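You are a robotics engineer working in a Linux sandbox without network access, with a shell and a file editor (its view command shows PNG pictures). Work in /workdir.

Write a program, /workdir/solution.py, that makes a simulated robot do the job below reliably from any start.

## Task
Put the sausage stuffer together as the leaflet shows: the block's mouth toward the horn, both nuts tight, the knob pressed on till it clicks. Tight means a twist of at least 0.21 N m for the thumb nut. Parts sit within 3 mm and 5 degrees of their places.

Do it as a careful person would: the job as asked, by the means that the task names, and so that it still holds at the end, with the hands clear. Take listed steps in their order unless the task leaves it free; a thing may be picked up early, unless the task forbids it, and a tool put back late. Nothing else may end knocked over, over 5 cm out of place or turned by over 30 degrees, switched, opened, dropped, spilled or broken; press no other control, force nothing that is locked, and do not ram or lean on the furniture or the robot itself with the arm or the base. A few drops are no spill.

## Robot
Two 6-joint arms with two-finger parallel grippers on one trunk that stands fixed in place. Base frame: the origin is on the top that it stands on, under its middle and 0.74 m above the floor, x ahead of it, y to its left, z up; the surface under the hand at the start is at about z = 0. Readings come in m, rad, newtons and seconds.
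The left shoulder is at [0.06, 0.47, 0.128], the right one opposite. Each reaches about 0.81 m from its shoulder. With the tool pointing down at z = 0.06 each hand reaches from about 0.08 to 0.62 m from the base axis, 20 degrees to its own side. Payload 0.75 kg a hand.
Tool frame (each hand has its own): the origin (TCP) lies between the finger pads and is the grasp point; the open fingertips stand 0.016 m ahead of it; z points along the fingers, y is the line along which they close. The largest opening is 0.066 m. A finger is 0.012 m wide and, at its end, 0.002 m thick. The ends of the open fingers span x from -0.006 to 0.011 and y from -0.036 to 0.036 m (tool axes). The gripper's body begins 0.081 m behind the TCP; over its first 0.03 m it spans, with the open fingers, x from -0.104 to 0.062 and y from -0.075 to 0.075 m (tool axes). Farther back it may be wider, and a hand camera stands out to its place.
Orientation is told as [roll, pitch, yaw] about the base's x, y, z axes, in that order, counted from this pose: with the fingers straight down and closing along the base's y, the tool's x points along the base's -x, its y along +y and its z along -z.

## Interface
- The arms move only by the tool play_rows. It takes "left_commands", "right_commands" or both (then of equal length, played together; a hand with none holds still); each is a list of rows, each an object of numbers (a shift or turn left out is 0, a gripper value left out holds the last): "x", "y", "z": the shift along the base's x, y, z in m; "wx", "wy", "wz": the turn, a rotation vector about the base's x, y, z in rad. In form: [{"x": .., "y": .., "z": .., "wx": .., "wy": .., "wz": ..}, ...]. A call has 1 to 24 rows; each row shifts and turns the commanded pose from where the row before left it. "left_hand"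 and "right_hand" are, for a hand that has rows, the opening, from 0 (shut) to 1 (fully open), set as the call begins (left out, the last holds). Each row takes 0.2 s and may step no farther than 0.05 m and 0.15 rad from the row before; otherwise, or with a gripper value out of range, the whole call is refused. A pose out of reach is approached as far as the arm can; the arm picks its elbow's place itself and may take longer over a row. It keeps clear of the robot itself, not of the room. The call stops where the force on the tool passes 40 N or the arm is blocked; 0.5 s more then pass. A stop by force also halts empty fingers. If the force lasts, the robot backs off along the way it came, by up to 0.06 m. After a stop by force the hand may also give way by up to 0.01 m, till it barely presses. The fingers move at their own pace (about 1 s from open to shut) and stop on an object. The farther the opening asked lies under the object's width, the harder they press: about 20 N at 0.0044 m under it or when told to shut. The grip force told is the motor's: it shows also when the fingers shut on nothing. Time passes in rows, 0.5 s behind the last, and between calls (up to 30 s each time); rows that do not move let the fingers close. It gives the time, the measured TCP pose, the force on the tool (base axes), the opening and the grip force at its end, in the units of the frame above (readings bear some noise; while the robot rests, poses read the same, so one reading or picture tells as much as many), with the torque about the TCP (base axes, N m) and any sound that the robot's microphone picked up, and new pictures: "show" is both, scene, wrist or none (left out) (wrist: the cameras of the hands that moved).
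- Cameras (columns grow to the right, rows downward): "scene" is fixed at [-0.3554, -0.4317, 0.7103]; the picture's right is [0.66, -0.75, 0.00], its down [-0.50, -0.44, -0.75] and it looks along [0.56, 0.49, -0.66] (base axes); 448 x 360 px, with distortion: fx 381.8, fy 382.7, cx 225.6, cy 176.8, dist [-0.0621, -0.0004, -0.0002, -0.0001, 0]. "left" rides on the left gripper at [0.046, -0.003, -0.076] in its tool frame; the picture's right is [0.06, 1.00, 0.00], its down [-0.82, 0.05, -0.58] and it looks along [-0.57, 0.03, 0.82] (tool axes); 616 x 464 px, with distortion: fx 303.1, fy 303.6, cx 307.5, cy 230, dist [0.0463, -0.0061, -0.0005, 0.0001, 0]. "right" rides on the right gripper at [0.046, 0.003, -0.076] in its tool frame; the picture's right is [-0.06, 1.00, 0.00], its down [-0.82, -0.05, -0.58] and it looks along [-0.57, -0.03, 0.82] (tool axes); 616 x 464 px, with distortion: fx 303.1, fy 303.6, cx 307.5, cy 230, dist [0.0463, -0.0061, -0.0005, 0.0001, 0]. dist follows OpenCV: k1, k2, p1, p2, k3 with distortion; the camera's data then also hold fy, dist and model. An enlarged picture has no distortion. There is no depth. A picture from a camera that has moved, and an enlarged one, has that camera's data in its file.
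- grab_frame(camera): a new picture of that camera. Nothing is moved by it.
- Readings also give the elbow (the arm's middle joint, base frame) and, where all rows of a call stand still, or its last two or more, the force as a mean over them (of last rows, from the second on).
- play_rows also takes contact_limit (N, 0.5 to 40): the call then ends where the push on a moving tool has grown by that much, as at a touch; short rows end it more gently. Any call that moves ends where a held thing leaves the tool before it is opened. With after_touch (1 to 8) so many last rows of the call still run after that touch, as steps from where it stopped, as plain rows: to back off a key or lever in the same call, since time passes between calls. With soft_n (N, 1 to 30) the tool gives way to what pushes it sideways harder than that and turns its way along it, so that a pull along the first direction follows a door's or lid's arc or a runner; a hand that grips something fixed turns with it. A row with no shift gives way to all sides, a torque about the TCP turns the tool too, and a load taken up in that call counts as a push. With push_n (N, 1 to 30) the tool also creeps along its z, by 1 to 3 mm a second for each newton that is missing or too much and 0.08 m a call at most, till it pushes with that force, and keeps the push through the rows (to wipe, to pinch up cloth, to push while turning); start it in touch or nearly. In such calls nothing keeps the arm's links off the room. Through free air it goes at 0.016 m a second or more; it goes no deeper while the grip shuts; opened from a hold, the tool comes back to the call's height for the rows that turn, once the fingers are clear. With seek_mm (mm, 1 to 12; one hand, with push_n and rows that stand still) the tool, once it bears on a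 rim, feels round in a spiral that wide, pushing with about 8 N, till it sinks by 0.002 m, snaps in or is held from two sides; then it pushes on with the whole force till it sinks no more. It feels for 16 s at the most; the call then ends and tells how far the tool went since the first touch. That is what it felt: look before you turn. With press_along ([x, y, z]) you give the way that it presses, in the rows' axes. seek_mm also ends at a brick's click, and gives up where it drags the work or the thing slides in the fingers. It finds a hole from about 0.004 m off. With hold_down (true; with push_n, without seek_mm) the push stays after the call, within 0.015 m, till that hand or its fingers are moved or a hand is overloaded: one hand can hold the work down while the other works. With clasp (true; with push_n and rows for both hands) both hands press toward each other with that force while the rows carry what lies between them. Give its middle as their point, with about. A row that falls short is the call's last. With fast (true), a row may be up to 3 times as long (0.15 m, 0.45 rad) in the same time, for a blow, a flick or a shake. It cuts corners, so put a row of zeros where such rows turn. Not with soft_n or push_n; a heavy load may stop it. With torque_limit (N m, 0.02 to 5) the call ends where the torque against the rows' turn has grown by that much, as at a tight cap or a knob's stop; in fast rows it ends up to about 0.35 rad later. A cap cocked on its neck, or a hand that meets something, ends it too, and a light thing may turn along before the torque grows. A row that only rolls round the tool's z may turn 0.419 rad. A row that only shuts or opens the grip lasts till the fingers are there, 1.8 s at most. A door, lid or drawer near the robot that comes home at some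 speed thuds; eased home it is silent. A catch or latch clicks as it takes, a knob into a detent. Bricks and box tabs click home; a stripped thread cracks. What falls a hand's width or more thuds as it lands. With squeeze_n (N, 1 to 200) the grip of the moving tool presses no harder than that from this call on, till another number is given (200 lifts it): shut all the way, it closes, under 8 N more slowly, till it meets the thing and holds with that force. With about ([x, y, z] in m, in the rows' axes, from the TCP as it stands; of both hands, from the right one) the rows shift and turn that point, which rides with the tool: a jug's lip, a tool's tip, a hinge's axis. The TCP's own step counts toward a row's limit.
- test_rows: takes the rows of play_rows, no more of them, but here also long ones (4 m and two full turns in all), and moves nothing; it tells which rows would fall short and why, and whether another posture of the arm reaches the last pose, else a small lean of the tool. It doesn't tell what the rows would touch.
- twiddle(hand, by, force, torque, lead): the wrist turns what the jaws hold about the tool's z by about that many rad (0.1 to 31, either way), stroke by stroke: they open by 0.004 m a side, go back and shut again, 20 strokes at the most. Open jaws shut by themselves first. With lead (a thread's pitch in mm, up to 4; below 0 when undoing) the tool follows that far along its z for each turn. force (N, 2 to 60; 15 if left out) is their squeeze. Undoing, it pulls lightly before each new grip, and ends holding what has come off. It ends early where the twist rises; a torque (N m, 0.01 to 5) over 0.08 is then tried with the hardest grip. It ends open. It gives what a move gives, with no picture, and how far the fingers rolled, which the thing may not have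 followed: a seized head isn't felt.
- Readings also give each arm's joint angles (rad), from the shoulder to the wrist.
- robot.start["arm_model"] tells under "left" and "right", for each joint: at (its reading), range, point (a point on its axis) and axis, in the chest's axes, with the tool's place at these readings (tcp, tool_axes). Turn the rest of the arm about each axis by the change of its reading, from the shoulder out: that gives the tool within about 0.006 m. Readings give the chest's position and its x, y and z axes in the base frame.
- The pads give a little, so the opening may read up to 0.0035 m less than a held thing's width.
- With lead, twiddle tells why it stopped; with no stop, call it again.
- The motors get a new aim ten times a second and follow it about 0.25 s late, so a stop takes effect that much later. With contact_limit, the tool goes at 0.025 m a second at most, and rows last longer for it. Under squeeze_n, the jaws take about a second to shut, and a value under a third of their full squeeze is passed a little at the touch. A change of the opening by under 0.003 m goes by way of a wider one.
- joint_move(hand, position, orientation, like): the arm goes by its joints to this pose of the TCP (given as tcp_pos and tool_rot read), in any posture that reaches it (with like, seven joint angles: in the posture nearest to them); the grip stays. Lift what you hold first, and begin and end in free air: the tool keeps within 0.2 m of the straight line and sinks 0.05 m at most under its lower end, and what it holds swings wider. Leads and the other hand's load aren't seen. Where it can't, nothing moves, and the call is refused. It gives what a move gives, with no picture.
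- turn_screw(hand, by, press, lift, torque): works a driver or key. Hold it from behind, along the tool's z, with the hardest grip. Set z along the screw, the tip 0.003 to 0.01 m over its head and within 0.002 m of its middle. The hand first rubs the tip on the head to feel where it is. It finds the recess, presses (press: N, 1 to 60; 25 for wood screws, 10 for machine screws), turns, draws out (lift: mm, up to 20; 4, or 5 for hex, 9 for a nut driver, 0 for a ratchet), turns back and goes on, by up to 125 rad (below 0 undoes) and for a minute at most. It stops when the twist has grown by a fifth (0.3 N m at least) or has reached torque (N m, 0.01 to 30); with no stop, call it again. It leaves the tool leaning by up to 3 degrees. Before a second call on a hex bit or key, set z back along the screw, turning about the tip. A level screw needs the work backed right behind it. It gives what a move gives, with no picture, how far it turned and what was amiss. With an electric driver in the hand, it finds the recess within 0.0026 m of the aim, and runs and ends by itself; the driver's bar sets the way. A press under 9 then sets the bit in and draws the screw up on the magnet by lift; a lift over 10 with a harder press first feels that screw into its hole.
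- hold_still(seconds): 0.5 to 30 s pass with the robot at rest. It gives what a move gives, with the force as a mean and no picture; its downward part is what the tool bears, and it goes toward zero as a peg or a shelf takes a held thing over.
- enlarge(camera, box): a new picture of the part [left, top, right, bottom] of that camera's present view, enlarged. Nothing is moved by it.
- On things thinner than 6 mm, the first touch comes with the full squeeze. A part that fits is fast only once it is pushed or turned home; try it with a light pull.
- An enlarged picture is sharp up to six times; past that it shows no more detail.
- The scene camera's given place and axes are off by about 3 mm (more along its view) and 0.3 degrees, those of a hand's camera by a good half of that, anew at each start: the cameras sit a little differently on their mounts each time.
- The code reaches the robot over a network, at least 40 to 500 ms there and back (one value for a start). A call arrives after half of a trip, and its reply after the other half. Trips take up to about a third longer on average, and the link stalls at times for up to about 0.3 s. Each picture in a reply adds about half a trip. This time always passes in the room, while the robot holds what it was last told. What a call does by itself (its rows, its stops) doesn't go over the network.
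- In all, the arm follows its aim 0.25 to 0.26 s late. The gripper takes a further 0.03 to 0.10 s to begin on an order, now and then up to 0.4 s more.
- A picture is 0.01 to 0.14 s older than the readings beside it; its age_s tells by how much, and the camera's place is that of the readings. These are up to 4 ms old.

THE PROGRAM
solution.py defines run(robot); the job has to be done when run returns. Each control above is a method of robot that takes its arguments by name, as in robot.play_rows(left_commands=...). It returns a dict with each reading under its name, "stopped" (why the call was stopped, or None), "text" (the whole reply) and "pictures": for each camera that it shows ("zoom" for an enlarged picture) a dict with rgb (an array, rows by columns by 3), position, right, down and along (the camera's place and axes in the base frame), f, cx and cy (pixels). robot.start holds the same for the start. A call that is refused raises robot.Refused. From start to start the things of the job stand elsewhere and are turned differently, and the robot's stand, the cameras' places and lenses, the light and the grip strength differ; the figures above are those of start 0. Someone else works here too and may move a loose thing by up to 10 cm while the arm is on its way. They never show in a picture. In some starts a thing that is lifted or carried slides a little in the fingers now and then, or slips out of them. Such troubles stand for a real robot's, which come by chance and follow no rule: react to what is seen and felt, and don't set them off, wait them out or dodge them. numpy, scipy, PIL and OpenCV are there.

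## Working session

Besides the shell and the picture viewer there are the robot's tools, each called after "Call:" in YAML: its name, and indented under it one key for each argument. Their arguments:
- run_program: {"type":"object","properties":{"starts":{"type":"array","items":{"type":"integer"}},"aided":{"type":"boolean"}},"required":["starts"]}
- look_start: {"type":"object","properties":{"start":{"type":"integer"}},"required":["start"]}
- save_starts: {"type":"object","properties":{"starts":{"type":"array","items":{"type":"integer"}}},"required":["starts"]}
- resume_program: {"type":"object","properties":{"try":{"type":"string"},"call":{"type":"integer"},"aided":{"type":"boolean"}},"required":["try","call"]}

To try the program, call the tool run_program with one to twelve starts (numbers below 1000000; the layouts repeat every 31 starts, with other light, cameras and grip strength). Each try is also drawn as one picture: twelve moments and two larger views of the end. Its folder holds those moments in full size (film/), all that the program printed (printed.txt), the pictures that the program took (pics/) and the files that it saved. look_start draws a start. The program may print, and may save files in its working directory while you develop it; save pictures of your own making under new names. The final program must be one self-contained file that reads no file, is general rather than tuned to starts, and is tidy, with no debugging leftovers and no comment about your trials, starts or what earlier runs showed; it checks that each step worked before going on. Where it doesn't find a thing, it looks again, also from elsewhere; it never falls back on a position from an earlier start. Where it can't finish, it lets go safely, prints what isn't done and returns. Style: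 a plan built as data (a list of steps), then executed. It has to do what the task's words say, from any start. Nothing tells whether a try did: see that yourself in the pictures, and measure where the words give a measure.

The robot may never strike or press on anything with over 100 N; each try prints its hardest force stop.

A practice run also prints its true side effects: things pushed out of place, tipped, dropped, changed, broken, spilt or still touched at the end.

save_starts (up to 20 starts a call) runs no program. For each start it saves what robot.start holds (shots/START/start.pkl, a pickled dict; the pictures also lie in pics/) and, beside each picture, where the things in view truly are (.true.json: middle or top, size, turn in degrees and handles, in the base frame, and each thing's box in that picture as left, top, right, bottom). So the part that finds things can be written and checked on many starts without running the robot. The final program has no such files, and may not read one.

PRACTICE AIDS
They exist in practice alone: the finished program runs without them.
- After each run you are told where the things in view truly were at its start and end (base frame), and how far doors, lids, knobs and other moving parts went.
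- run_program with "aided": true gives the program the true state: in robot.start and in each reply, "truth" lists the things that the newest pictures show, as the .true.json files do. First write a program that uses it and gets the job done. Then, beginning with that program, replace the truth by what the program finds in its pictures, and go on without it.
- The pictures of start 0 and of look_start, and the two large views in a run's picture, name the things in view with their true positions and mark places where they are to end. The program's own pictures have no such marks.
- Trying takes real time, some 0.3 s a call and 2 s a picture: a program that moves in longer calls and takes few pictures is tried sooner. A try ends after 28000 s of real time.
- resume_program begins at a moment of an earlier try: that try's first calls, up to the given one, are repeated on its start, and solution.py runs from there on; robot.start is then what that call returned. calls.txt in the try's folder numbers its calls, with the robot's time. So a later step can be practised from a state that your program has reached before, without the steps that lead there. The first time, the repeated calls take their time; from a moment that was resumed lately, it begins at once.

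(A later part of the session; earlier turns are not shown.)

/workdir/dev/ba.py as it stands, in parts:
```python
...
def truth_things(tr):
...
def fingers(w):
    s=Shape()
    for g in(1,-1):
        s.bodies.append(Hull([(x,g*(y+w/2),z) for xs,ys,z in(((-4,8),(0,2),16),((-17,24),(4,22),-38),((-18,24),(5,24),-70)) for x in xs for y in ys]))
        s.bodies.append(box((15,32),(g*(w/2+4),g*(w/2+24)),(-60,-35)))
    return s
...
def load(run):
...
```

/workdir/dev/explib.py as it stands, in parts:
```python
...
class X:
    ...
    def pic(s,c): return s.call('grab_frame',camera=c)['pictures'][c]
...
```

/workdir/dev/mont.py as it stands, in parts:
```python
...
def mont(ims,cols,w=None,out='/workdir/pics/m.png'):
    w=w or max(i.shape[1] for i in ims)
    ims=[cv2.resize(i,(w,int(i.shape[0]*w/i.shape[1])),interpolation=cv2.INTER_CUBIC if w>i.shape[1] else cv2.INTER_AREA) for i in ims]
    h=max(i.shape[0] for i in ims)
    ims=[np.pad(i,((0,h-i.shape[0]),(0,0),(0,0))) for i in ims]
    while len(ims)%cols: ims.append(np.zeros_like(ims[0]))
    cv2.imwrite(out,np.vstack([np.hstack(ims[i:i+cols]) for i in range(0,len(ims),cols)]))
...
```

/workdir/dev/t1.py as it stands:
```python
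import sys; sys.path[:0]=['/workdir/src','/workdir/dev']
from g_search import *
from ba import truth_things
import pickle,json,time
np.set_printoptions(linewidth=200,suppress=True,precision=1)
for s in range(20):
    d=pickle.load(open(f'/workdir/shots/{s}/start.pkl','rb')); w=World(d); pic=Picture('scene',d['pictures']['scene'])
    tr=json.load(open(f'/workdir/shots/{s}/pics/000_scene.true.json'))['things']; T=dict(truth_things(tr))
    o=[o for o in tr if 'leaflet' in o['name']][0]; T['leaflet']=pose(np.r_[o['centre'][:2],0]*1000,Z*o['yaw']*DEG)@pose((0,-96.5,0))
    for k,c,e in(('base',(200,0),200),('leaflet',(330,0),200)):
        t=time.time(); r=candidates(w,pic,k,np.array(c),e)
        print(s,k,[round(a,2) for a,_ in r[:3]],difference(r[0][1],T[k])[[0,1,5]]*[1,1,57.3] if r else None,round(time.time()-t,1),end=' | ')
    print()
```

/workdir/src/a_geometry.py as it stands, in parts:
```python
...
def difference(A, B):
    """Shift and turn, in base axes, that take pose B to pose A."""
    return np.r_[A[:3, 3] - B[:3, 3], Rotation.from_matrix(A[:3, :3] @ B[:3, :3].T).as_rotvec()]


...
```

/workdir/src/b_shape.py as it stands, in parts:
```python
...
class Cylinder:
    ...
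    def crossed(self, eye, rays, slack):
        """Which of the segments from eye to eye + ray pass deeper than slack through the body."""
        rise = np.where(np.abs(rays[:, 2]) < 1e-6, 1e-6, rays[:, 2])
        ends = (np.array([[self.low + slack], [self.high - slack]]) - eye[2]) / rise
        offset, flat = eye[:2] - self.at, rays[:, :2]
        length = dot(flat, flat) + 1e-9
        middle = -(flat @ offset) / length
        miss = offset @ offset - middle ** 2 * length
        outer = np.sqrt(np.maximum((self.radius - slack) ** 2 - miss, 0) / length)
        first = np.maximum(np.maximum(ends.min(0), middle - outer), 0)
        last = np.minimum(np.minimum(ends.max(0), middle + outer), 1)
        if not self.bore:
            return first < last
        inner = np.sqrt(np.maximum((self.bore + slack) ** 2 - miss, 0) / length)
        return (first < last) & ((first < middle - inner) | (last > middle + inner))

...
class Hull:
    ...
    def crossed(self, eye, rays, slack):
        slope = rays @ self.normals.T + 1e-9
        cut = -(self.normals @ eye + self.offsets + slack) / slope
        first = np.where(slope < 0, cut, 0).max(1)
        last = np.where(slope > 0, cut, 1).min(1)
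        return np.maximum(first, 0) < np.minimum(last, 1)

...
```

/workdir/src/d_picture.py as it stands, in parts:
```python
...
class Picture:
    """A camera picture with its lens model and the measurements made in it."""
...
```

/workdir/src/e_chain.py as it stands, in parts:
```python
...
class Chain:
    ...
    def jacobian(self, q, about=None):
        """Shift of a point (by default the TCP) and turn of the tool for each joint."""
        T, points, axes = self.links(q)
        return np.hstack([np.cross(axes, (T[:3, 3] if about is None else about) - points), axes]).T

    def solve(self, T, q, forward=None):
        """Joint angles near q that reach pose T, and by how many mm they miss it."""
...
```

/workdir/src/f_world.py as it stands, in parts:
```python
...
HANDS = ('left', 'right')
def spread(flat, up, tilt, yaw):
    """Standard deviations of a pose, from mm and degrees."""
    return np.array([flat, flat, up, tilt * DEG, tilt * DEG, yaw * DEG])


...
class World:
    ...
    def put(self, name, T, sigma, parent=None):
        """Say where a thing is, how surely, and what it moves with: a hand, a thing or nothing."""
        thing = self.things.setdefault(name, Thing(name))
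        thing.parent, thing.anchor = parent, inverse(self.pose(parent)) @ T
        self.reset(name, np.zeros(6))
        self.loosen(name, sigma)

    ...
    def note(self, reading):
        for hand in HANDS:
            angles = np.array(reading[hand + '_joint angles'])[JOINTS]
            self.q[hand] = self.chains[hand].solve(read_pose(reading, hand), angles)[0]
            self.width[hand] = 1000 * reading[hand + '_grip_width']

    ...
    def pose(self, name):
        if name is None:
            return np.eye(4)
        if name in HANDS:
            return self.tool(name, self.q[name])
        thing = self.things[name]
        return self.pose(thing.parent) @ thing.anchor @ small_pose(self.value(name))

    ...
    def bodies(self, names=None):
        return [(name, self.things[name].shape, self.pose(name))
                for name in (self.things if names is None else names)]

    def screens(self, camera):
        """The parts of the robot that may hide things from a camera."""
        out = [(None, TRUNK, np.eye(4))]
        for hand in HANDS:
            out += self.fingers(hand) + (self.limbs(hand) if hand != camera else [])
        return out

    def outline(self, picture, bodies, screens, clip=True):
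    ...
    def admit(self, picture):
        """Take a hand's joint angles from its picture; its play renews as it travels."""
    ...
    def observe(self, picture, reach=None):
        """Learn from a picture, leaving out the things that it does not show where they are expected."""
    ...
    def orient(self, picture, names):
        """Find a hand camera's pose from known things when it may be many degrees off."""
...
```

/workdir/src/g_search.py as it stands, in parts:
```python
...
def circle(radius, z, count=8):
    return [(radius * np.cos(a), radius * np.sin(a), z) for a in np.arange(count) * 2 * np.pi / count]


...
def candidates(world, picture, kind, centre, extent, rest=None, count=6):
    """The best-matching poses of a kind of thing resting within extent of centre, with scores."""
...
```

```bash
cd /workdir; export OMP_NUM_THREADS=1 OPENBLAS_NUM_THREADS=1; python3 - <<'E'
import re
p='src/b_shape.py'; s=open(p).read()
s=s.replace("cut = -(self.normals @ eye + self.offsets + slack) / slope","cut = -(self.normals @ eye + self.offsets + np.reshape(slack, (-1, 1))) / slope")
s=s.replace("ends = (np.array([[self.low + slack], [self.high - slack]]) - eye[2]) / rise","ends = np.array([(z - eye[2]) / rise for z in (self.low + slack, self.high - slack)])")
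open(p,'w').write(s)
E
python3 dev/t1.py; cat dev/ba.py | head -60
```

```text
0 base [0.68, 0.36, 0.29] [3.3 8.2 0.4] 1.7 | 0 leaflet [0.84, 0.57, 0.43] [7.5 5.2 0.7] 0.7 | 
1 base [0.59, 0.32, 0.27] [-2.2  3.2 -0.8] 1.2 | 1 leaflet [0.83, 0.39, 0.35] [1.4 4.1 0.4] 0.7 | 
2 base [0.65, 0.29, 0.21] [ 0.5 -1.5 -0.5] 1.6 | 2 leaflet [0.79, 0.3, 0.29] [ 4.8 -0.5 -0.4] 0.7 | 
3 base [0.68, 0.57, 0.31] [-5.3 -1.8  0.7] 0.9 | 3 leaflet [0.81, 0.81, 0.36] [-3. -0. -0.] 0.5 | 
4 base [0.58, 0.3, 0.24] [ 2.3 -0.  -0.4] 1.2 | 4 leaflet [0.72, 0.72, 0.32] [ 5.5 -3.6 -0.9] 0.6 | 
5 base [0.62, 0.29, 0.28] [ 0.5 -0.9 -0.4] 1.4 | 5 leaflet [0.6, 0.42, 0.35] [ 6.5 -0.1 -0.7] 0.5 | 
6 base [0.63, 0.51, 0.31] [-4.   1.4 -0.2] 1.0 | 6 leaflet [0.77, 0.4, 0.32] [-0.4  5.3  0. ] 0.5 | 
7 base [0.66, 0.35, 0.23] [-7.  -2.6  0.6] 1.1 | 7 leaflet [0.64, 0.39, 0.3] [ -4.2 -11.5   0.3] 0.5 | 
8 base [0.62, 0.32, 0.27] [0.  5.6 0.8] 1.0 | 8 leaflet [0.85, 0.85, 0.43] [5.  8.7 0.4] 0.4 | 
9 base [0.61, 0.36, 0.35] [-2.2 10.3 -0.6] 1.0 | 9 leaflet [0.57, 0.45, 0.39] [ 2.9 13.1  2.6] 0.5 | 
10 base [0.65, 0.36, 0.24] [-1.4  7.   0.8] 0.7 | 10 leaflet [0.75, 0.32, 0.23] [1.6 6.9 1. ] 0.4 | 
11 base [0.61, 0.44, 0.34] [ 1.7 -0.  -1.4] 0.9 | 11 leaflet [0.83, 0.46, 0.42] [6.2 3.7 1.1] 0.4 | 
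12 base [0.61, 0.34, 0.23] [ 0.6 -2.4 -0.5] 1.4 | 12 leaflet [0.81, 0.36, 0.35] [ 3.8 -3.6 -0.2] 0.7 | 
13 base [0.64, 0.28, 0.23] [1.6 0.  0.3] 1.0 | 13 leaflet [0.75, 0.3, 0.29] [ 3.  -1.5  0.7] 0.7 | 
14 base [0.63, 0.3, 0.22] [-3.7  0.7  0.4] 1.2 | 14 leaflet [0.79, 0.32, 0.31] [-2.3 -0.4 -0.1] 0.6 | 
15 base [0.67, 0.32, 0.29] [-3.6 -1.   0.6] 1.0 | 15 leaflet [0.94, 0.42, 0.31] [-0.8 -0.5  0. ] 0.5 | 
16 base [0.6, 0.38, 0.36] [0.5 1.2 0. ] 0.9 | 16 leaflet [0.7, 0.38, 0.32] [ 5.3  2.  -0. ] 0.5 | 
17 base [0.69, 0.35, 0.22] [-3.9  2.9  0.5] 1.0 | 17 leaflet [0.75, 0.51, 0.39] [0.4 0.2 1. ] 0.5 | 
18 base [0.64, 0.31, 0.29] [-2.  -0.5  0.9] 0.9 | 18 leaflet [0.76, 0.49, 0.45] [ 0.5 -2.8 -0.3] 0.6 | 
19 base [0.66, 0.38, 0.36] [ 6.   0.2 -1.8] 1.0 | 19 leaflet [0.75, 0.48, 0.24] [10.3 -0.2  0.5] 0.5 | 
import sys; sys.path[:0]=['/workdir/src','/workdir/dev']
from d_picture import *
from e_chain import *
import parts_fit, pickle, mont, time
np.set_printoptions(linewidth=200,suppress=True,precision=2)
NAMES={'stuffer base':'base','outlet block':'block','stuffing horn':'horn','stuffer barrel':'barrel','plunger':'plunger','barrel lid':'lid','spacer sleeve':'sleeve','cross bar':'bar','guide bush':'bush','thumb nut':'nut','palm knob':'knob'}
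def truth_things(tr):
    out=[]
    for o in tr:
        k=NAMES.get(o['name'])
        if not k: continue
        c=np.array(o['centre'])*1000; c[2]=o['foot_top_z'][0]*1000
        T=pose(c,Z*o['yaw']*DEG)
        if k=='base': T=T@pose((0,20.5,0))
        if k=='horn': T=T@pose((0,42.5,13))
        out.append([k,T])
    return out
def fingers(w):
    s=Shape()
    for g in(1,-1):
        s.bodies.append(Hull([(x,g*(y+w/2),z) for xs,ys,z in(((-4,8),(0,2),16),((-17,24),(4,22),-38),((-18,24),(5,24),-70)) for x in xs for y in ys]))
        s.bodies.append(box((15,32),(g*(w/2+4),g*(w/2+24)),(-60,-35)))
    return s
def sights(pic,C,things,S,occ,spacing=4):
    out=[]
    for i,(k,T) in enumerate(things):
        idx,P,N,tone=S[k].outline(apply(inverse(T),C[:3,3]))
        M=inverse(C)@T; Pc=apply(M,P); uv=pic.project(Pc)
        ok=pic.inside(uv,5)&(Pc[:,2]>20)
        idx,P,N,tone,Pc,uv=[a[ok] for a in(idx,P,N,tone,Pc,uv)]
        if not len(idx): continue
        W=apply(T,P); hid=np.zeros(len(P),bool)
        for j,(k2,T2) in enumerate(things):
            I=inverse(T2); hid|=S[k2].hides(apply(I,C[:3,3]),apply(I,W),.25 if i==j else -.5)
        for s,T2,sl in occ:
            I=inverse(T2); hid|=s.hides(apply(I,C[:3,3]),apply(I,W),sl)
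        t=(pic.project(Pc+.1*S[k].samples[idx,3:6]@M[:3,:3].T)-uv)*10
        o=pic.project(Pc+.1*N@M[:3,:3].T)-uv
        n=unit(t[:,::-1]*[1,-1]); n*=np.sign(dot(n,o))[:,None]
        w=np.minimum(1,np.linalg.norm(t,axis=1)*S[k].samples[idx,13]/spacing)
        ok=~hid
        if ok.any(): out.append(dict(i=i,idx=idx[ok],W=W[ok],uv=uv[ok],n=n[ok],w=w[ok],tone=tone[ok]))
    return out
cat=lambda L,k:np.concatenate([s[k] for s in L])
def coarse(v,things,S,rng=np.random.default_rng(0)):
    pic=v['pics'][0]; C=v['C']
    mean=np.zeros((1,6)); sig=np.array([8,8,5,.05,.05,.07])
    for blur,sc,n,keep in((12,1,6000,30),(7,.35,4000,20),(4,.15,3000,10),(2,.06,2000,5),(1.5,.025,1500,1)):
        L=sights(pic,moved(C,mean[0]),things,S,v['occ'](moved(C,mean[0])))
        w=cat(L,'w'); sel=rng.choice(len(w),min(400,len(w)),p=w/w.sum(),replace=False)
        W,nn,tone=cat(L,'W')[sel],cat(L,'n')[sel],cat(L,'tone')[sel]
        x=mean[rng.integers(len(mean),size=n)]+rng.normal(size=(n,6))*sig*sc; x[:len(mean)]=mean
        R=Rotation.from_rotvec(x[:,3:]).as_matrix()@C[:3,:3]
        uv=pic.project((W[None]-(C[:3,3]+x[:,:3])[:,None])@R)
        s=pic.agreement(uv,nn,tone,blur).mean(1)-.002*((x/sig)**2).sum(1)
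        mean=x[np.argsort(-s)[:keep]]
    v['C']=moved(C,mean[0]); pic.fields={}; return s.max()
def load(run):
    log=pickle.load(open(f'/workdir/runs/{run}/log.pkl','rb')); things=truth_things(log[0][2]['truth']); views=[]; cur={}; last=log[0][2]
    for n,k,r,c in log[1:]:
```

View /workdir/start0/pics/000_scene.png

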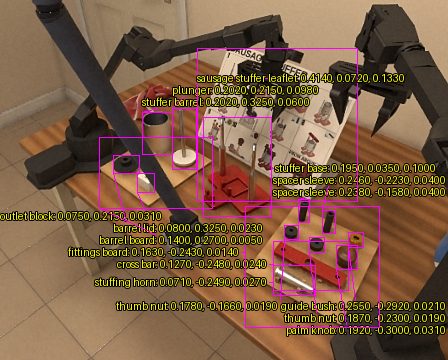

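```bash
cd /workdir; cat dev/e3.py dev/e4.py; sed -n 60,140p dev/ba.py; ls runs/006_start6/pics | head -60; cat dev/mont.py
```

```text
def run(robot):
    x=X(robot); sc=robot.start['pictures']['scene']
    try:
        x.go('left',[0.25,0.25,0.33],toolR(0))
        x.go('right',[0.2,-0.2,0.3],toolR(0))
        x.go('left',[0.2,0.2,0.3],toolR(90,31))
        x.go('left',[0.2,0.15,0.37],toolR(90,115))
        for yaw,g in ((-90,1),(-90,0),(0,0),(90,1)):
            x.go('right',[0.2,-0.17,0.26],toolR(yaw),right_hand=g)
            x.call('hold_still',seconds=1)
            c=x.pic('left')
            x.zoom_at('left',c,[0.2,-0.17,0.345],0.115)
            if g==0: x.zoom_at('left',c,[0.2,-0.17,0.29],0.06)
        x.go('right',[0.25,-0.3,0.15],toolR(0))
        for g in (0.75,0.5,0.25,0):
            x.go('right',[0.25,-0.3,0.15],right_hand=g); r=x.call('hold_still',seconds=1); print(r['right_grip_width'],r['right_grip_force']); x.pic('right')
        x.go('left',[0.2,0.2,0.3],toolR(90,31))
        x.go('left',[0.2,0.3,0.3],toolR(0))
        x.go('right',[0.2,-0.2,0.24],toolR(60))
        x.go('right',[0.18,-0.05,0.24],toolR(60))
        P=np.array([0.18,-0.05,0.24])
        for ax in range(3):
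            for d in [1]*6+[-1]*12+[1]*6:
                P[ax]+=d*0.001
                r=x.go('right',P)
                print(np.round(P*1000,1),np.round(np.array(r['right_tcp_pos'])*1000,1),r['right_tool_rot'],r['right_contact_force'],r['right_torque'])
    finally: x.save()
def run(robot):
    x=X(robot); rng=np.random.default_rng(1)
    try:
        x.go('left',[0.25,0.36,0.33],toolR(0))
        x.go('right',[0.28,-0.4,0.33],toolR(0))
        for h,s in(('right',-1),('left',1)):
            for (px,py,pz,yaw,tilt) in [(.17,.25,.25,60,10),(.17,.25,.25,0,10),(.17,.25,.25,-70,10),(.17,.25,.25,0,10),(.15,.25,.25,150,10),(.15,.25,.25,90,10),(.18,.15,.24,80,0),(.18,.05,.24,80,0),(.19,.05,.24,80,0),(.18,.05,.24,80,0),(.17,.05,.24,80,0),(.18,.05,.24,80,0),(.18,.05,.23,80,0),(.18,.05,.24,80,0),(.18,.06,.24,80,0),(.18,.05,.24,80,0),(.18,.05,.24,0,0),(.18,.05,.24,-80,0),(.18,.05,.24,-80,10),(.18,.05,.24,-80,25),(.18,.0,.25,-80,40),(.18,-.05,.27,-85,45),(.18,.12,.24,-80,0),(.18,.15,.24,-80,-10),(.18,.15,.24,-80,0)]:
                x.go(h,[px,s*py+(0.03 if s>0 else 0),pz],toolR(-s*yaw,tilt)); x.pic(h)
            x.go(h,[0.25,s*0.38,0.33],toolR(0))
    finally: x.save()
    for n,k,r,c in log[1:]:
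        if 'left_tcp_pos' in r: last=r
        if n=='grab_frame':
            h=k['camera']; p=Picture(h,r['pictures'][h]); v=cur[h]=dict(cam=h,pics=[p],C=p.told.copy(),last=last,start=log[0][2]); views.append(v)
            if h=='scene':
                m=Shape(); m.bodies.append(Cylinder((0,0),30,0,900)); v['occ']=lambda C,m=m:[(m,np.eye(4),-3)]
            else:
                M=inverse(p.told)@read_pose(last,h); f=fingers(last[h+'_grip_width']*1000)
                v['occ']=lambda C,M=M,f=f:[(f,C@M,-3)]
        if n=='enlarge': cur[k['camera']]['pics'].append(Picture(k['camera'],r['pictures']['zoom']))
    return things,views
def overlay(pic,C,things,S,occ,z=1):
    im=cv2.resize((255*(pic.rgb[:,:,::-1]/255)**.7).astype(np.uint8),None,fx=z,fy=z,interpolation=cv2.INTER_CUBIC)
    for s in sights(pic,C,things,S,occ):
        for u in s['uv']: cv2.circle(im,tuple(np.round(((u+.5)*z-.5)*16).astype(int)),14,(0,255,0),-1,cv2.LINE_AA,4)
    return im
def adjust(runs,D,free,reach_mm,D0,verbose=False):
    S=parts_fit.make(D); dS={}
    for k in free:
        s2=parts_fit.make({**D,k:D[k]+1e-4}); dS[k]={n:s for n,s in s2.items() if s.samples.shape==S[n].samples.shape and np.abs(s.samples-S[n].samples).max()>0}
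    n=len(free)+sum(3*len(t)+6*len(v) for t,v in runs); H=np.zeros((n,n)); g=np.zeros(n); o=len(free); st=[]
    for j,k in enumerate(free): w=8 if k in('bH','sH','xH','uH','nH','lH','blt','top','rodH','kH') else .25; H[j,j]+=w; g[j]+=(D0[k]-D[k])*w
    for things,views in runs:
        ot=o; o+=3*len(things)
        for j in range(ot,o): H[j,j]+=1 if (j-ot)%3<2 else 1e3
        t0=truth_things(views[0]['start']['truth'])
        for i,(k,T) in enumerate(things):
            if k not in('base','horn'):
                for a in(0,1): H[ot+3*i+a,ot+3*i+a]+=10; g[ot+3*i+a]+=10*(t0[i][1][a,3]-T[a,3])
        for v in views:
            C=v['C']; H[range(o,o+6),range(o,o+6)]+=[.05]*3+[1e3]*3
            for pic in v['pics'][:None if reach_mm<3.5 else 1]:
                for s in sights(pic,C,things,S,v['occ'](C)):
                    k,T=things[s['i']]; Pc=apply(inverse(C),s['W']); ppm=pic.focal[0]/Pc[:,2]
                    reach=np.clip(reach_mm*ppm,2.5,30)
                    off,stren=pic.edges(s['uv'],s['n'],s['tone'],reach)
                    sc=stren*np.exp(-.5*(off/(.6*reach[:,None]))**2); b=sc.argmax(1); r=off[np.arange(len(b)),b]; q=stren[np.arange(len(b)),b]
                    sig=np.hypot(.6,.2*ppm); w=s['w']*q/(1+(r/(.3*reach))**2)**2/sig**2
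                    G=np.stack([dot(pic.project(Pc+.01*e)-s['uv'],s['n'])*100 for e in np.eye(3)],1)@C[:3,:3].T
                    cols=list(range(o,o+6))+list(range(ot+3*s['i'],ot+3*s['i']+3))
                    J=[-G,-np.cross(s['W']-C[:3,3],G),G[:,:2],np.cross(s['W']-T[:3,3],G)[:,2:]*(S[k].symmetry>0)]
                    eye=apply(inverse(T),C[:3,3])
                    for j,f in enumerate(free):
                        if k in dS[f]:
                            J.append(dot(apply(T,dS[f][k].outline(eye,s['idx'])[1])-s['W'],G)[:,None]*1e4); cols.append(j)
                    J=np.hstack(J); H[np.ix_(cols,cols)]+=J.T@(J*w[:,None]); g[cols]+=J.T@(w*r)
                    st.append((k,(s['w']*q*(np.abs(r)<1.5*sig)).sum(),s['w'].sum()))
            o+=6
    x=np.linalg.solve(H,g); o=len(free); sd=np.sqrt(np.diag(np.linalg.inv(H)))
    for j,k in enumerate(free): D[k]+=x[j]
    for things,views in runs:
        for t in things: t[1]=moved(t[1],np.r_[x[o:o+2],0,0,0,x[o+2]]); o+=3
        for v in views: v['C']=moved(v['C'],x[o:o+6]); o+=6
    if verbose:
        print({k:round(sum(a for n,a,b in st if n==k)/(1e-9+sum(b for n,a,b in st if n==k)),2).item() for k in S})
        print(' '.join(f'{k}={D[k]:.2f}({sd[j]:.2f})' for j,k in enumerate(free)))
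if __name__=='__main__':
    D=dict(parts_fit.D); D0=dict(D); S=parts_fit.make(D)
    runs=[load(r) for r in('004_start6','004_start10')]
    for things,views in runs:
        del views[-1]
        print([round(float(coarse(v,things,S)),2) for v in views if v['cam']!='scene'])
    for r in(6,4,3,3): adjust(runs,D,[],r,D0)
    free=list(D)
    for r in(3,3,2,2,2,1.5,1.5,1,1): adjust(runs,D,free,r,D0)
    adjust(runs,D,free,1,D0,True)
    pickle.dump((D,[(t,[v['C'] for v in vs]) for t,vs in runs]),open('/workdir/dev/ba.pkl','wb'))
    S=parts_fit.make(D)
    for things,views in runs:
        for v in views: d=difference(v['C'],v['pics'][0].told); print(v['cam'],d[:3],d[3:]/DEG)
    things,views=runs[0]
    mont.mont([overlay(p,v['C'],things,S,v['occ'](v['C'])) for v in views for p in v['pics'][1:]][:0] or [x for i,x in enumerate(overlay(p,v['C'],things,S,v['occ'](v['C']),1.5) for v in views for p in v['pics'][1:]) if i in(0,1,3,11,12,13,14,20,21)],3,640)
000_left.json
000_left.png
000_right.json
000_right.png
000_scene.json
000_scene.png
005_right.json
005_right.png
008_right.json
008_right.png
010_right.json
010_right.png
013_right.json
013_right.png
016_right.json
016_right.png
018_right.json
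018_right.png
021_right.json
021_right.png
023_right.json
023_right.png
025_right.json
025_right.png
028_right.json
028_right.png
030_right.json
030_right.png
032_right.json
032_right.png
035_right.json
035_right.png
037_right.json
037_right.png
039_right.json
039_right.png
042_right.json
042_right.png
044_right.json
044_right.png
047_right.json
047_right.png
049_right.json
049_right.png
051_right.json
051_right.png
054_right.json
054_right.png
056_right.json
056_right.png
059_right.json
059_right.png
061_right.json
061_right.png
063_right.json
063_right.png
067_left.json
067_left.png
070_left.json
070_left.png
import sys,cv2,numpy as np
def mont(ims,cols,w=None,out='/workdir/pics/m.png'):
    w=w or max(i.shape[1] for i in ims)
    ims=[cv2.resize(i,(w,int(i.shape[0]*w/i.shape[1])),interpolation=cv2.INTER_CUBIC if w>i.shape[1] else cv2.INTER_AREA) for i in ims]
    h=max(i.shape[0] for i in ims)
    ims=[np.pad(i,((0,h-i.shape[0]),(0,0),(0,0))) for i in ims]
    while len(ims)%cols: ims.append(np.zeros_like(ims[0]))
    cv2.imwrite(out,np.vstack([np.hstack(ims[i:i+cols]) for i in range(0,len(ims),cols)]))
if __name__=='__main__':
    cols,w,g=int(sys.argv[1]),int(sys.argv[2]),float(sys.argv[3])
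    ims=[]
    for f in sys.argv[4:]:
        i=(255*(cv2.imread(f)/255.)**g).astype(np.uint8)
        cv2.putText(i,f.split('/')[-1][:-4],(3,14),0,0.5,(0,255,255),1); ims.append(i)
    mont(ims,cols,w)
```

```bash
cd /workdir; export OMP_NUM_THREADS=1 OPENBLAS_NUM_THREADS=1; cat > dev/viz.py <<'E'
import sys; sys.path[:0]=['/workdir/src','/workdir/dev']
from g_search import *
import mont
def overlay(w,pic,names=None,z=1,gamma=.7):
    im=cv2.resize((255*(pic.rgb[:,:,::-1]/255)**gamma).astype(np.uint8),None,fx=z,fy=z,interpolation=cv2.INTER_CUBIC)
    h=pic.camera
    seen=w.outline(pic,w.bodies(names)+(w.fingers(h) if h in HANDS else []),w.screens(h)+w.bodies())
    for u in seen.pixel: cv2.circle(im,tuple(np.round(((u+.5)*z-.5)*16).astype(int)),12,(0,255,0),-1,cv2.LINE_AA,4)
    return im
E
cat > dev/t2.py <<'E'
from viz import *
from ba import truth_things
import pickle,json,time
np.set_printoptions(linewidth=200,suppress=True,precision=1)
run=sys.argv[1]
log=pickle.load(open(f'/workdir/runs/{run}/log.pkl','rb')); st=log[0][2]
w=World(st); pic=Picture('scene',st['pictures']['scene']); tr=truth_things(st['truth'])
for k,c,e in(('base',(200,0),200),('leaflet',(330,0),200)):
    w.put(k,candidates(w,pic,k,np.array(c),e)[0][1],spread(10,.3,.1,2))
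print(w.observe(pic,4))
views={h:[] for h in HANDS}; last=st
for n,k,r,c in log[1:]:
    if 'left_tcp_pos' in r: last=r
    if n=='grab_frame': views[k['camera']].append((last,r['pictures'][k['camera']]))
ims=[]
for h in('right','left'):
    for j,i in enumerate([7,16,17,20,6,5,0,1,2]):
        last,d=views[h][i]; w.note(last); p=Picture(h,d); w.admit(p); t=time.time()
        before=w.pose(h)
        s=w.orient(p,['base']) if j<3 else 0
        t1=time.time(); f=w.observe(p,8 if j<3 else None)
        print(h,i,round(float(s),2),{k:np.round(v,2).tolist() for k,v in f.items()},difference(w.pose(h),before)*[1,1,1,57,57,57],round(t1-t,1),round(time.time()-t1,1))
        if j in(0,2,3,6,8,7): ims.append(overlay(w,p))
        if j==6:
            for k in (('block','barrel','plunger','lid') if h=='left' else ('horn','bar','nut','sleeve','bush','knob')):
                t=time.time(); r=candidates(w,p,k,np.array([150,260 if h=='left' else -235]),170)
                print('  ',k,[(round(a,2),round(min(np.linalg.norm((T-U)[:2,3]) for kk,U in tr if kk==k),1).item()) for a,T in r[:4]],round(time.time()-t,1))
print(difference(w.pose('base'),dict(tr)['base'])*[1,1,1,57,57,57])
mont.mont(ims,3,600)
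E
python3 dev/t2.py 006_start6
```

```text
{'base': (np.float64(0.8282846714114547), np.float64(114.84877607938255))}
right 7 0.73 {'base': [0.8, 289.82]} [-6.4 -1.2  6.1  2.2  6.4 -3.7] 1.3 0.2
right 16 0.74 {'base': [0.85, 271.53]} [ 1.9  0.4 -1.7  0.1 -0.1 -0. ] 1.0 0.2
right 17 0.75 {'base': [0.86, 121.76]} [ 1.4 -1.  -1.5 -0.1 -0.1  0.1] 0.9 0.1
right 20 0.0 {'base': [0.83, 239.38]} [-2.5 -0.9 -1.4 -0.2  0.5  0.1] 0.0 0.2
right 6 0.0 {'base': [0.84, 273.59]} [-0.1 -0.1  0.7  0.1  0.  -0. ] 0.0 0.2
right 5 0.0 {'base': [0.83, 228.04]} [-0.3 -0.5 -0.4 -0.  -0.  -0.1] 0.0 0.2
right 0 0.0 {'base': [0.81, 255.56]} [-0.1  0.2  0.2  0.  -0.  -0.1] 0.0 0.2
   horn [(0.53, 85.2), (0.53, 108.4), (0.5, 15.5), (0.49, 324.2)] 1.4
   bar [(0.66, 3.7), (0.42, 278.2), (0.29, 254.1), (0.29, 254.2)] 0.6
   nut [(0.95, 3.1), (0.9, 3.7), (0.9, 3.4), (0.87, 0.9)] 0.2
   sleeve [(1.0, 3.1), (0.99, 3.5), (0.98, 2.2), (0.55, 59.7)] 0.1
   bush [(0.89, 4.1), (0.32, 8.1), (0.21, 10.9)] 0.2
   knob [(0.94, 3.2), (0.31, 96.7), (0.3, 101.8), (0.24, 153.2)] 0.2
right 1 0.0 {'base': [0.89, 79.09]} [-0.   0.3  0.   0.  -0.1 -0.1] 0.0 0.1
right 2 0.0 {} [-0.  0. -0.  0.  0.  0.] 0.0 0.1
left 7 0.7 {'base': [0.9, 297.44]} [-0.9 -4.1 -0.  -1.4 -2.2  0.9] 1.2 0.2
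left 16 0.68 {'base': [0.88, 242.7]} [2.2 3.1 0.  0.2 0.2 0. ] 1.1 0.2
left 17 0.77 {'base': [0.85, 175.31]} [-1.  -0.2  1.4  0.   0.1  0.2] 1.1 0.1
left 20 0.0 {'base': [0.87, 257.34]} [-0.1  2.6 -1.5  0.1 -0.2 -0. ] 0.0 0.2
left 6 0.0 {'base': [0.83, 290.09]} [ 0.5 -0.8  1.1 -0.1 -0.2  0.2] 0.0 0.2
left 5 0.0 {'base': [0.8, 260.82]} [ 0.  -0.3  0.   0.1  0.1 -0. ] 0.0 0.2
left 0 0.0 {'base': [0.77, 250.96]} [0.8 0.  0.1 0.1 0.  0. ] 0.0 0.2
   block [(0.88, 6.3), (0.87, 6.3), (0.76, 5.9), (0.76, 6.3)] 3.7
   barrel [(0.86, 7.0), (0.7, 7.9), (0.69, 7.9), (0.33, 92.0)] 0.3
   plunger [(0.9, 6.0), (0.8, 4.7), (0.26, 120.5), (0.26, 138.8)] 0.2
   lid [(0.26, 6.9), (0.12, 9.7), (0.09, 30.4)] 0.2
left 1 0.0 {'base': [0.87, 144.57]} [ 0.3  0.1  0.1  0.   0.  -0.1] 0.0 0.1
left 2 0.0 {} [ 0.  0. -0.  0. -0. -0.] 0.0 0.1
[ 0.8  6.8 -0.1  0.1 -0.   0. ]
```

View /workdir/pics/m.png

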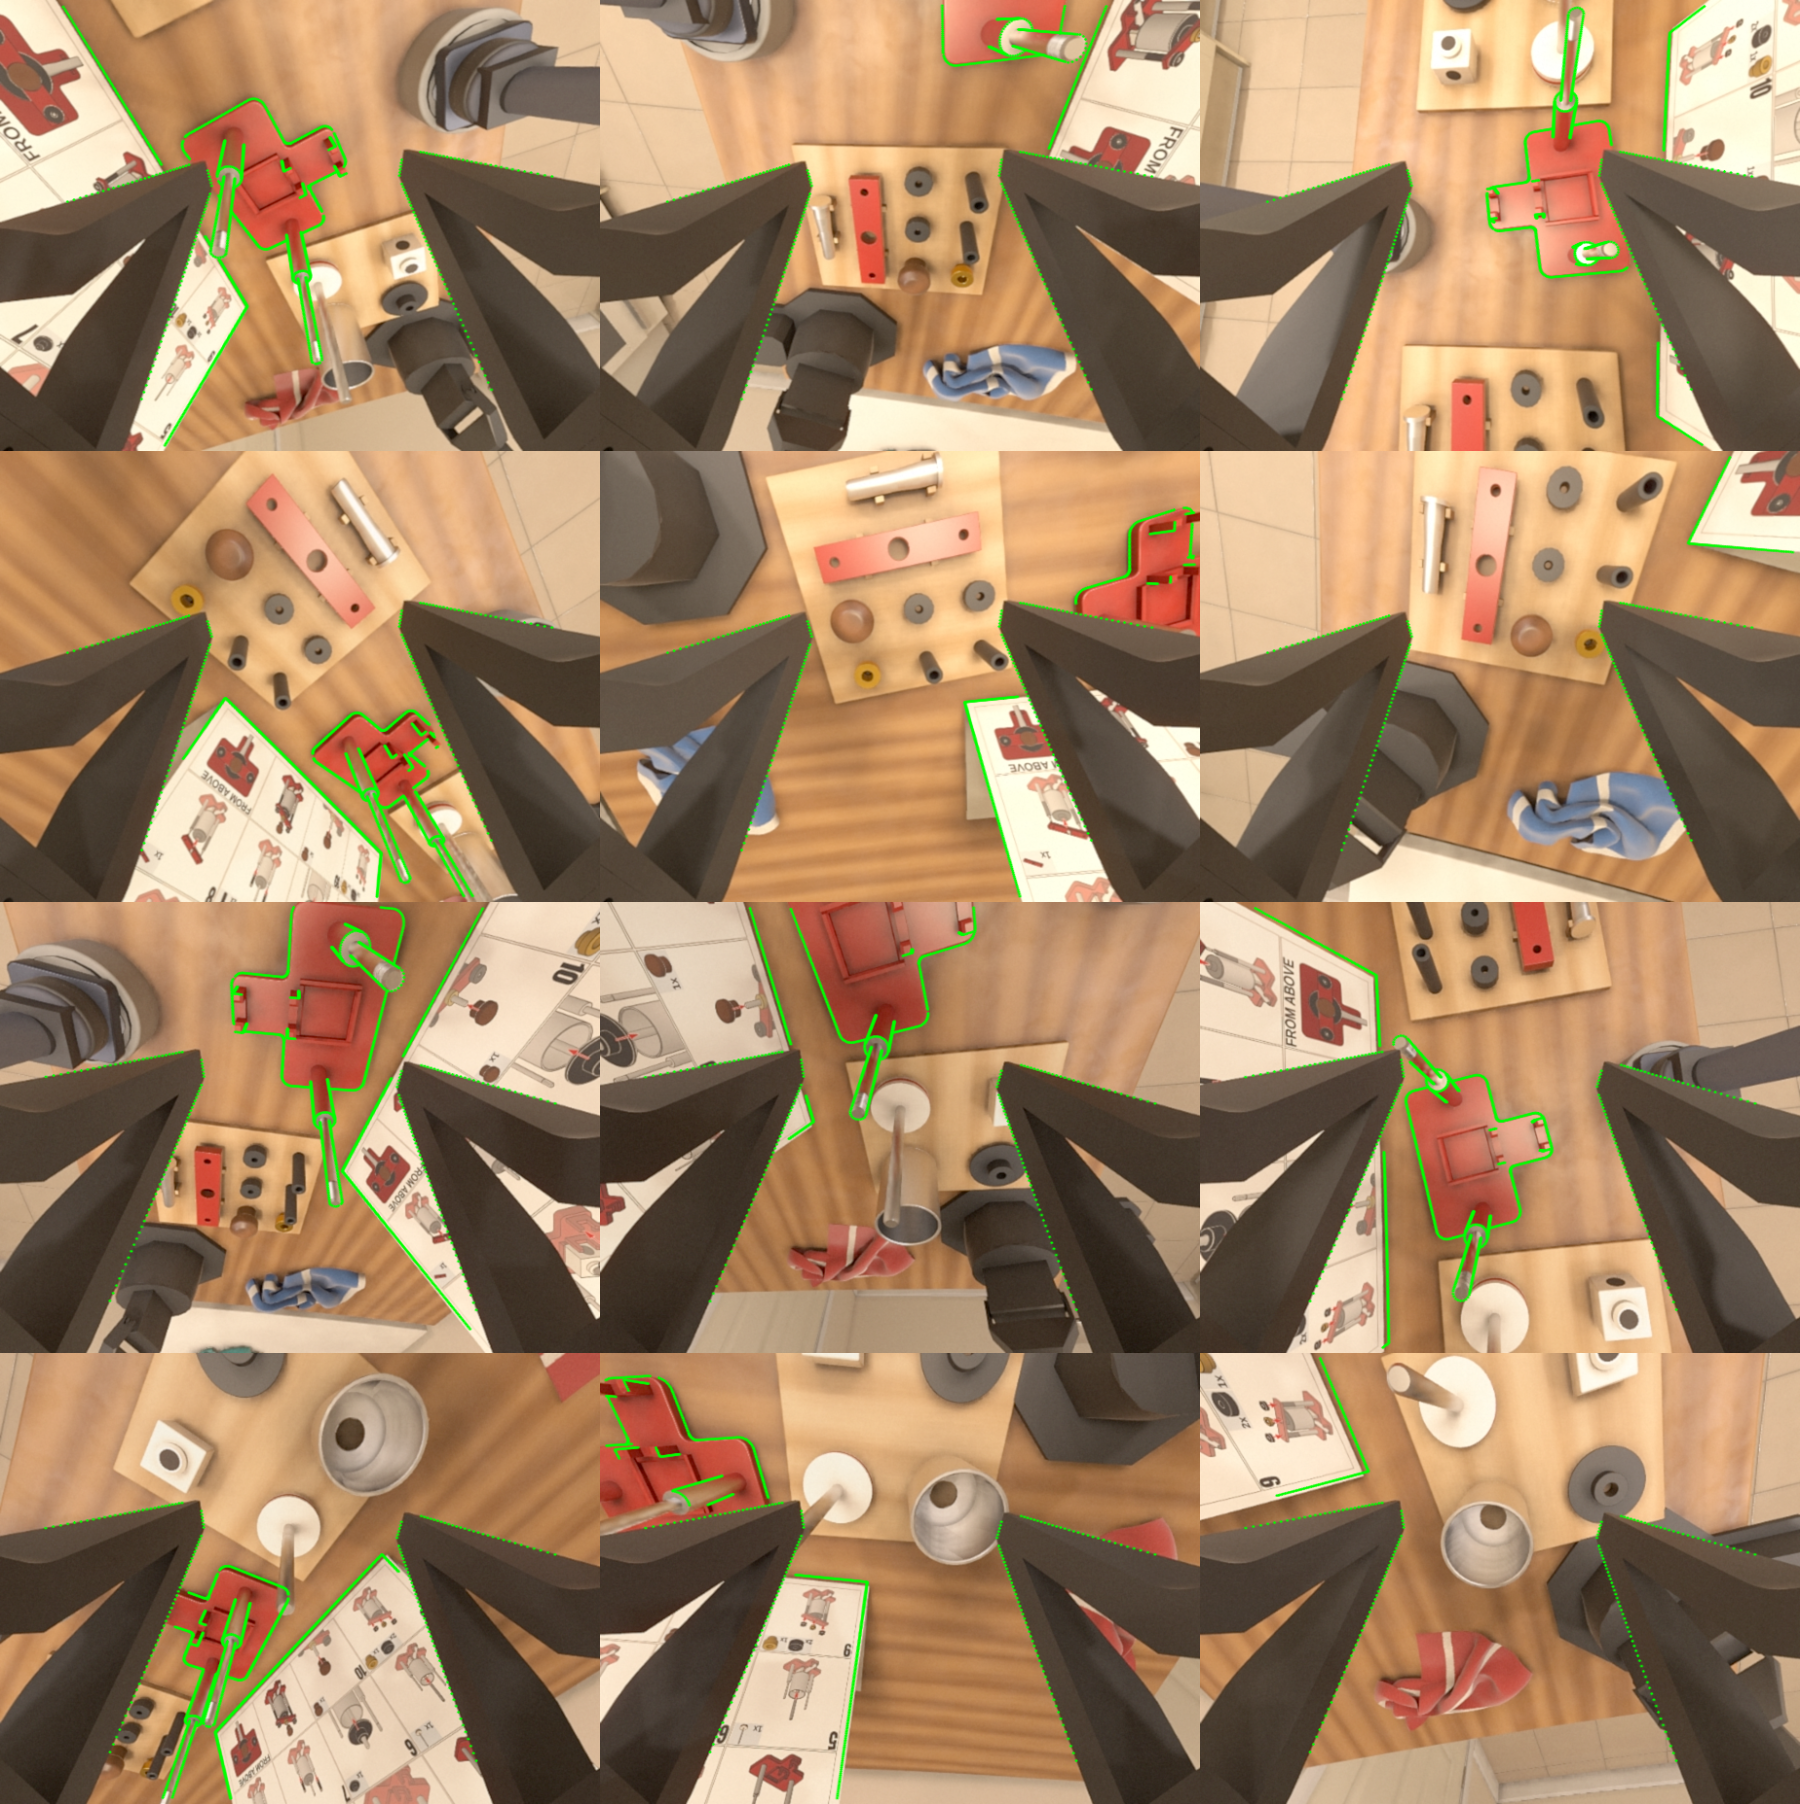

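```bash
cd /workdir; export OMP_NUM_THREADS=1 OPENBLAS_NUM_THREADS=1; cat dev/servo.py; cat > dev/servo2.py <<'E'
from viz import *
import pickle
np.set_printoptions(linewidth=200,suppress=True,precision=2)
for run in ('005_start0','006_start6','006_start9','004_start10'):
  log=pickle.load(open(f'/workdir/runs/{run}/log.pkl','rb')); st=log[0][2]; w=World(st)
  for h in HANDS:
    L=[];TA=[];G=[]
    for n,k,r,c in log[1:]:
        if n=='play_rows' and h+'_commands' in k and not r['stopped'] and 'reach' not in r['text']:
            w.note(r); q=w.q[h]; T=np.eye(4); T[:3,:3]=c[h][1]; T[:3,3]=c[h][0]*1000
            qc=w.chains[h].solve(T,q)[0]; J=w.chains[h].jacobian(q); J[:3]/=1000
            tau=J.T@np.r_[r[h+'_contact_force'],r[h+'_torque']]
            if np.abs(qc-q).max()<.05: L.append(qc-q); TA.append(tau); G.append(w.load(h,q))
    L,TA,G=map(np.array,(L,TA,G))
    if len(L)<8: continue
    print(run,h,len(L))
    for j in range(6):
        A=np.c_[TA[:,j],np.ones(len(L))]; c=np.linalg.lstsq(A,L[:,j]*1000,rcond=None)[0]
        print('  ',j,c,'res',(A@c-L[:,j]*1000).std().round(2),'lag',(L[:,j]*1000).std().round(2),'tau',np.percentile(TA[:,j],[0,10,50,90,100]))
E
python3 dev/servo2.py
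```

```text
import sys; sys.path.insert(0,'/workdir/src')
from e_chain import *
import pickle
np.set_printoptions(linewidth=200,suppress=True,precision=1)
log=pickle.load(open(sys.argv[1]+'/log.pkl','rb')); h=sys.argv[2]
ch=Chain(log[0][2],h); qp=None
for n,k,r,c in log[1:][:int(sys.argv[3])]:
    if n!='play_rows' or h+'_commands' not in k: continue
    qr=np.array(r[h+'_joint angles'])[JOINTS]
    q,_=ch.solve(read_pose(r,h),qr)
    T=np.eye(4); T[:3,3]=c[h][0]*1000; T[:3,:3]=c[h][1]
    qc,_=ch.solve(T,qr)
    J=ch.jacobian(q); J[:3]/=1000
    tau=J.T@np.r_[r[h+'_contact_force'],r[h+'_torque']]
    print('dcmd',(qc-qp)*1000 if qp is not None else 0,'lag',(qc-q)*1000,'tau*10',tau*10,'rd',np.abs(q-qr).max().round(4)); qp=qc
005_start0 right 84
   0 [-6.3   3.36] res 3.58 lag 3.85 tau [-0.61 -0.26 -0.01  0.27  0.47]
   1 [ 2.82 -5.42] res 7.07 lag 7.58 tau [-1.37 -1.14  0.01  1.46  2.07]
   2 [-2.6  -2.23] res 5.3 lag 8.68 tau [-4.56 -3.22 -0.22  3.69  4.17]
   3 [12.25 -6.08] res 4.28 lag 4.53 tau [-0.28 -0.17 -0.01  0.15  0.31]
   4 [1.67 1.03] res 4.95 lag 5.6 tau [-3.21 -1.97 -0.    2.08  2.68]
   5 [1.3  0.96] res 3.29 lag 3.29 tau [-0.07 -0.04 -0.    0.03  0.05]
006_start6 left 23
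   0 [-23.36  -1.42] res 10.14 lag 10.87 tau [-0.31 -0.27 -0.03  0.19  0.28]
   1 [ 5.08 -1.79] res 10.76 lag 11.54 tau [-1.13 -0.78 -0.07  1.26  1.73]
   2 [-3.45 13.76] res 10.71 lag 15.04 tau [-3.99 -3.57 -1.6   3.71  4.18]
   3 [95.97 -0.29] res 14.64 lag 17.69 tau [-0.25 -0.2  -0.01  0.08  0.11]
   4 [  2.38 -20.8 ] res 10.63 lag 11.38 tau [-2.76 -2.51 -0.83  2.12  2.3 ]
   5 [142.72  -3.92] res 9.78 lag 10.21 tau [-0.04 -0.01  0.01  0.03  0.05]
006_start6 right 27
   0 [-0.18 -3.09] res 7.04 lag 7.04 tau [-0.4  -0.22  0.04  0.34  0.4 ]
   1 [  4.35 -10.14] res 11.57 lag 12.21 tau [-1.58 -0.88  0.08  1.47  1.81]
   2 [-3.46  5.99] res 9.97 lag 14.29 tau [-3.98 -3.53 -1.55  3.83  4.11]
   3 [5.85 3.54] res 17.31 lag 17.32 tau [-0.19 -0.12  0.06  0.21  0.26]
   4 [  2.05 -10.71] res 11.19 lag 11.76 tau [-2.81 -2.53 -0.3   2.35  2.47]
   5 [-132.77   -7.63] res 11.22 lag 11.86 tau [-0.04 -0.03 -0.    0.04  0.07]
006_start9 left 24
   0 [15.95  2.53] res 11.08 lag 11.58 tau [-0.61 -0.34 -0.04  0.17  0.25]
   1 [ 5.7  -7.04] res 9.75 lag 10.33 tau [-1.16 -0.57  0.08  0.9   1.17]
   2 [-2.87 21.37] res 5.72 lag 9.37 tau [-3.75 -3.32 -2.06  2.96  3.43]
   3 [17.3  -1.61] res 19.4 lag 19.48 tau [-0.23 -0.18 -0.05  0.06  0.14]
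   4 [  1.45 -26.58] res 8.02 lag 8.31 tau [-2.53 -2.17 -0.93  1.68  2.07]
   5 [15.2  -0.44] res 14.86 lag 14.87 tau [-0.06 -0.03  0.    0.04  0.07]
006_start9 right 27
   0 [-4.9  -3.97] res 8.06 lag 8.14 tau [-0.48 -0.3   0.01  0.25  0.5 ]
   1 [  3.85 -10.88] res 13.88 lag 14.3 tau [-1.9  -1.08  0.12  1.12  1.88]
   2 [-3.99  7.89] res 10.39 lag 15.34 tau [-4.11 -3.57 -0.18  3.37  3.93]
   3 [27.49  4.65] res 15.56 lag 16.06 tau [-0.32 -0.19  0.    0.17  0.31]
   4 [  3.73 -10.91] res 14.18 lag 15.59 tau [-2.87 -2.65 -0.4   2.17  2.39]
   5 [88.49 -8.25] res 11.88 lag 12.02 tau [-0.04 -0.03 -0.    0.02  0.06]
004_start10 left 11
   0 [-2.59 -7.46] res 14.63 lag 14.64 tau [-0.47 -0.4  -0.03  0.17  0.38]
   1 [-2.82 -4.27] res 13.47 lag 13.62 tau [-1.29 -0.78  0.03  0.6   1.26]
   2 [-2.57 28.27] res 4.24 lag 7.97 tau [-3.77 -2.87 -1.51  2.94  3.89]
   3 [38.2  18.58] res 22.25 lag 23.25 tau [-0.26 -0.12 -0.03  0.06  0.48]
   4 [ -1.4  -27.69] res 11.91 lag 12.1 tau [-2.64 -2.35 -0.52  1.44  2.46]
   5 [263.54 -21.52] res 15.79 lag 19.23 tau [-0.03 -0.03 -0.    0.07  0.1 ]
004_start10 right 9
   0 [ 0.15 -5.33] res 10.84 lag 10.84 tau [-0.64 -0.31 -0.08  0.32  0.43]
   1 [-5.13  4.66] res 7.92 lag 8.89 tau [-1.3  -0.77  0.43  1.03  1.04]
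   2 [-3.61  0.63] res 7.18 lag 10.2 tau [-2.99 -2.62  0.86  2.27  2.76]
   3 [3.96 5.79] res 20.1 lag 20.11 tau [-0.41 -0.26 -0.15  0.19  0.37]
   4 [ 2.18 -6.9 ] res 8.19 lag 8.42 tau [-1.74 -1.48 -0.25  0.85  1.31]
   5 [216.68 -11.67] res 19.52 lag 20.55 tau [-0.02 -0.01  0.01  0.06  0.07]
```

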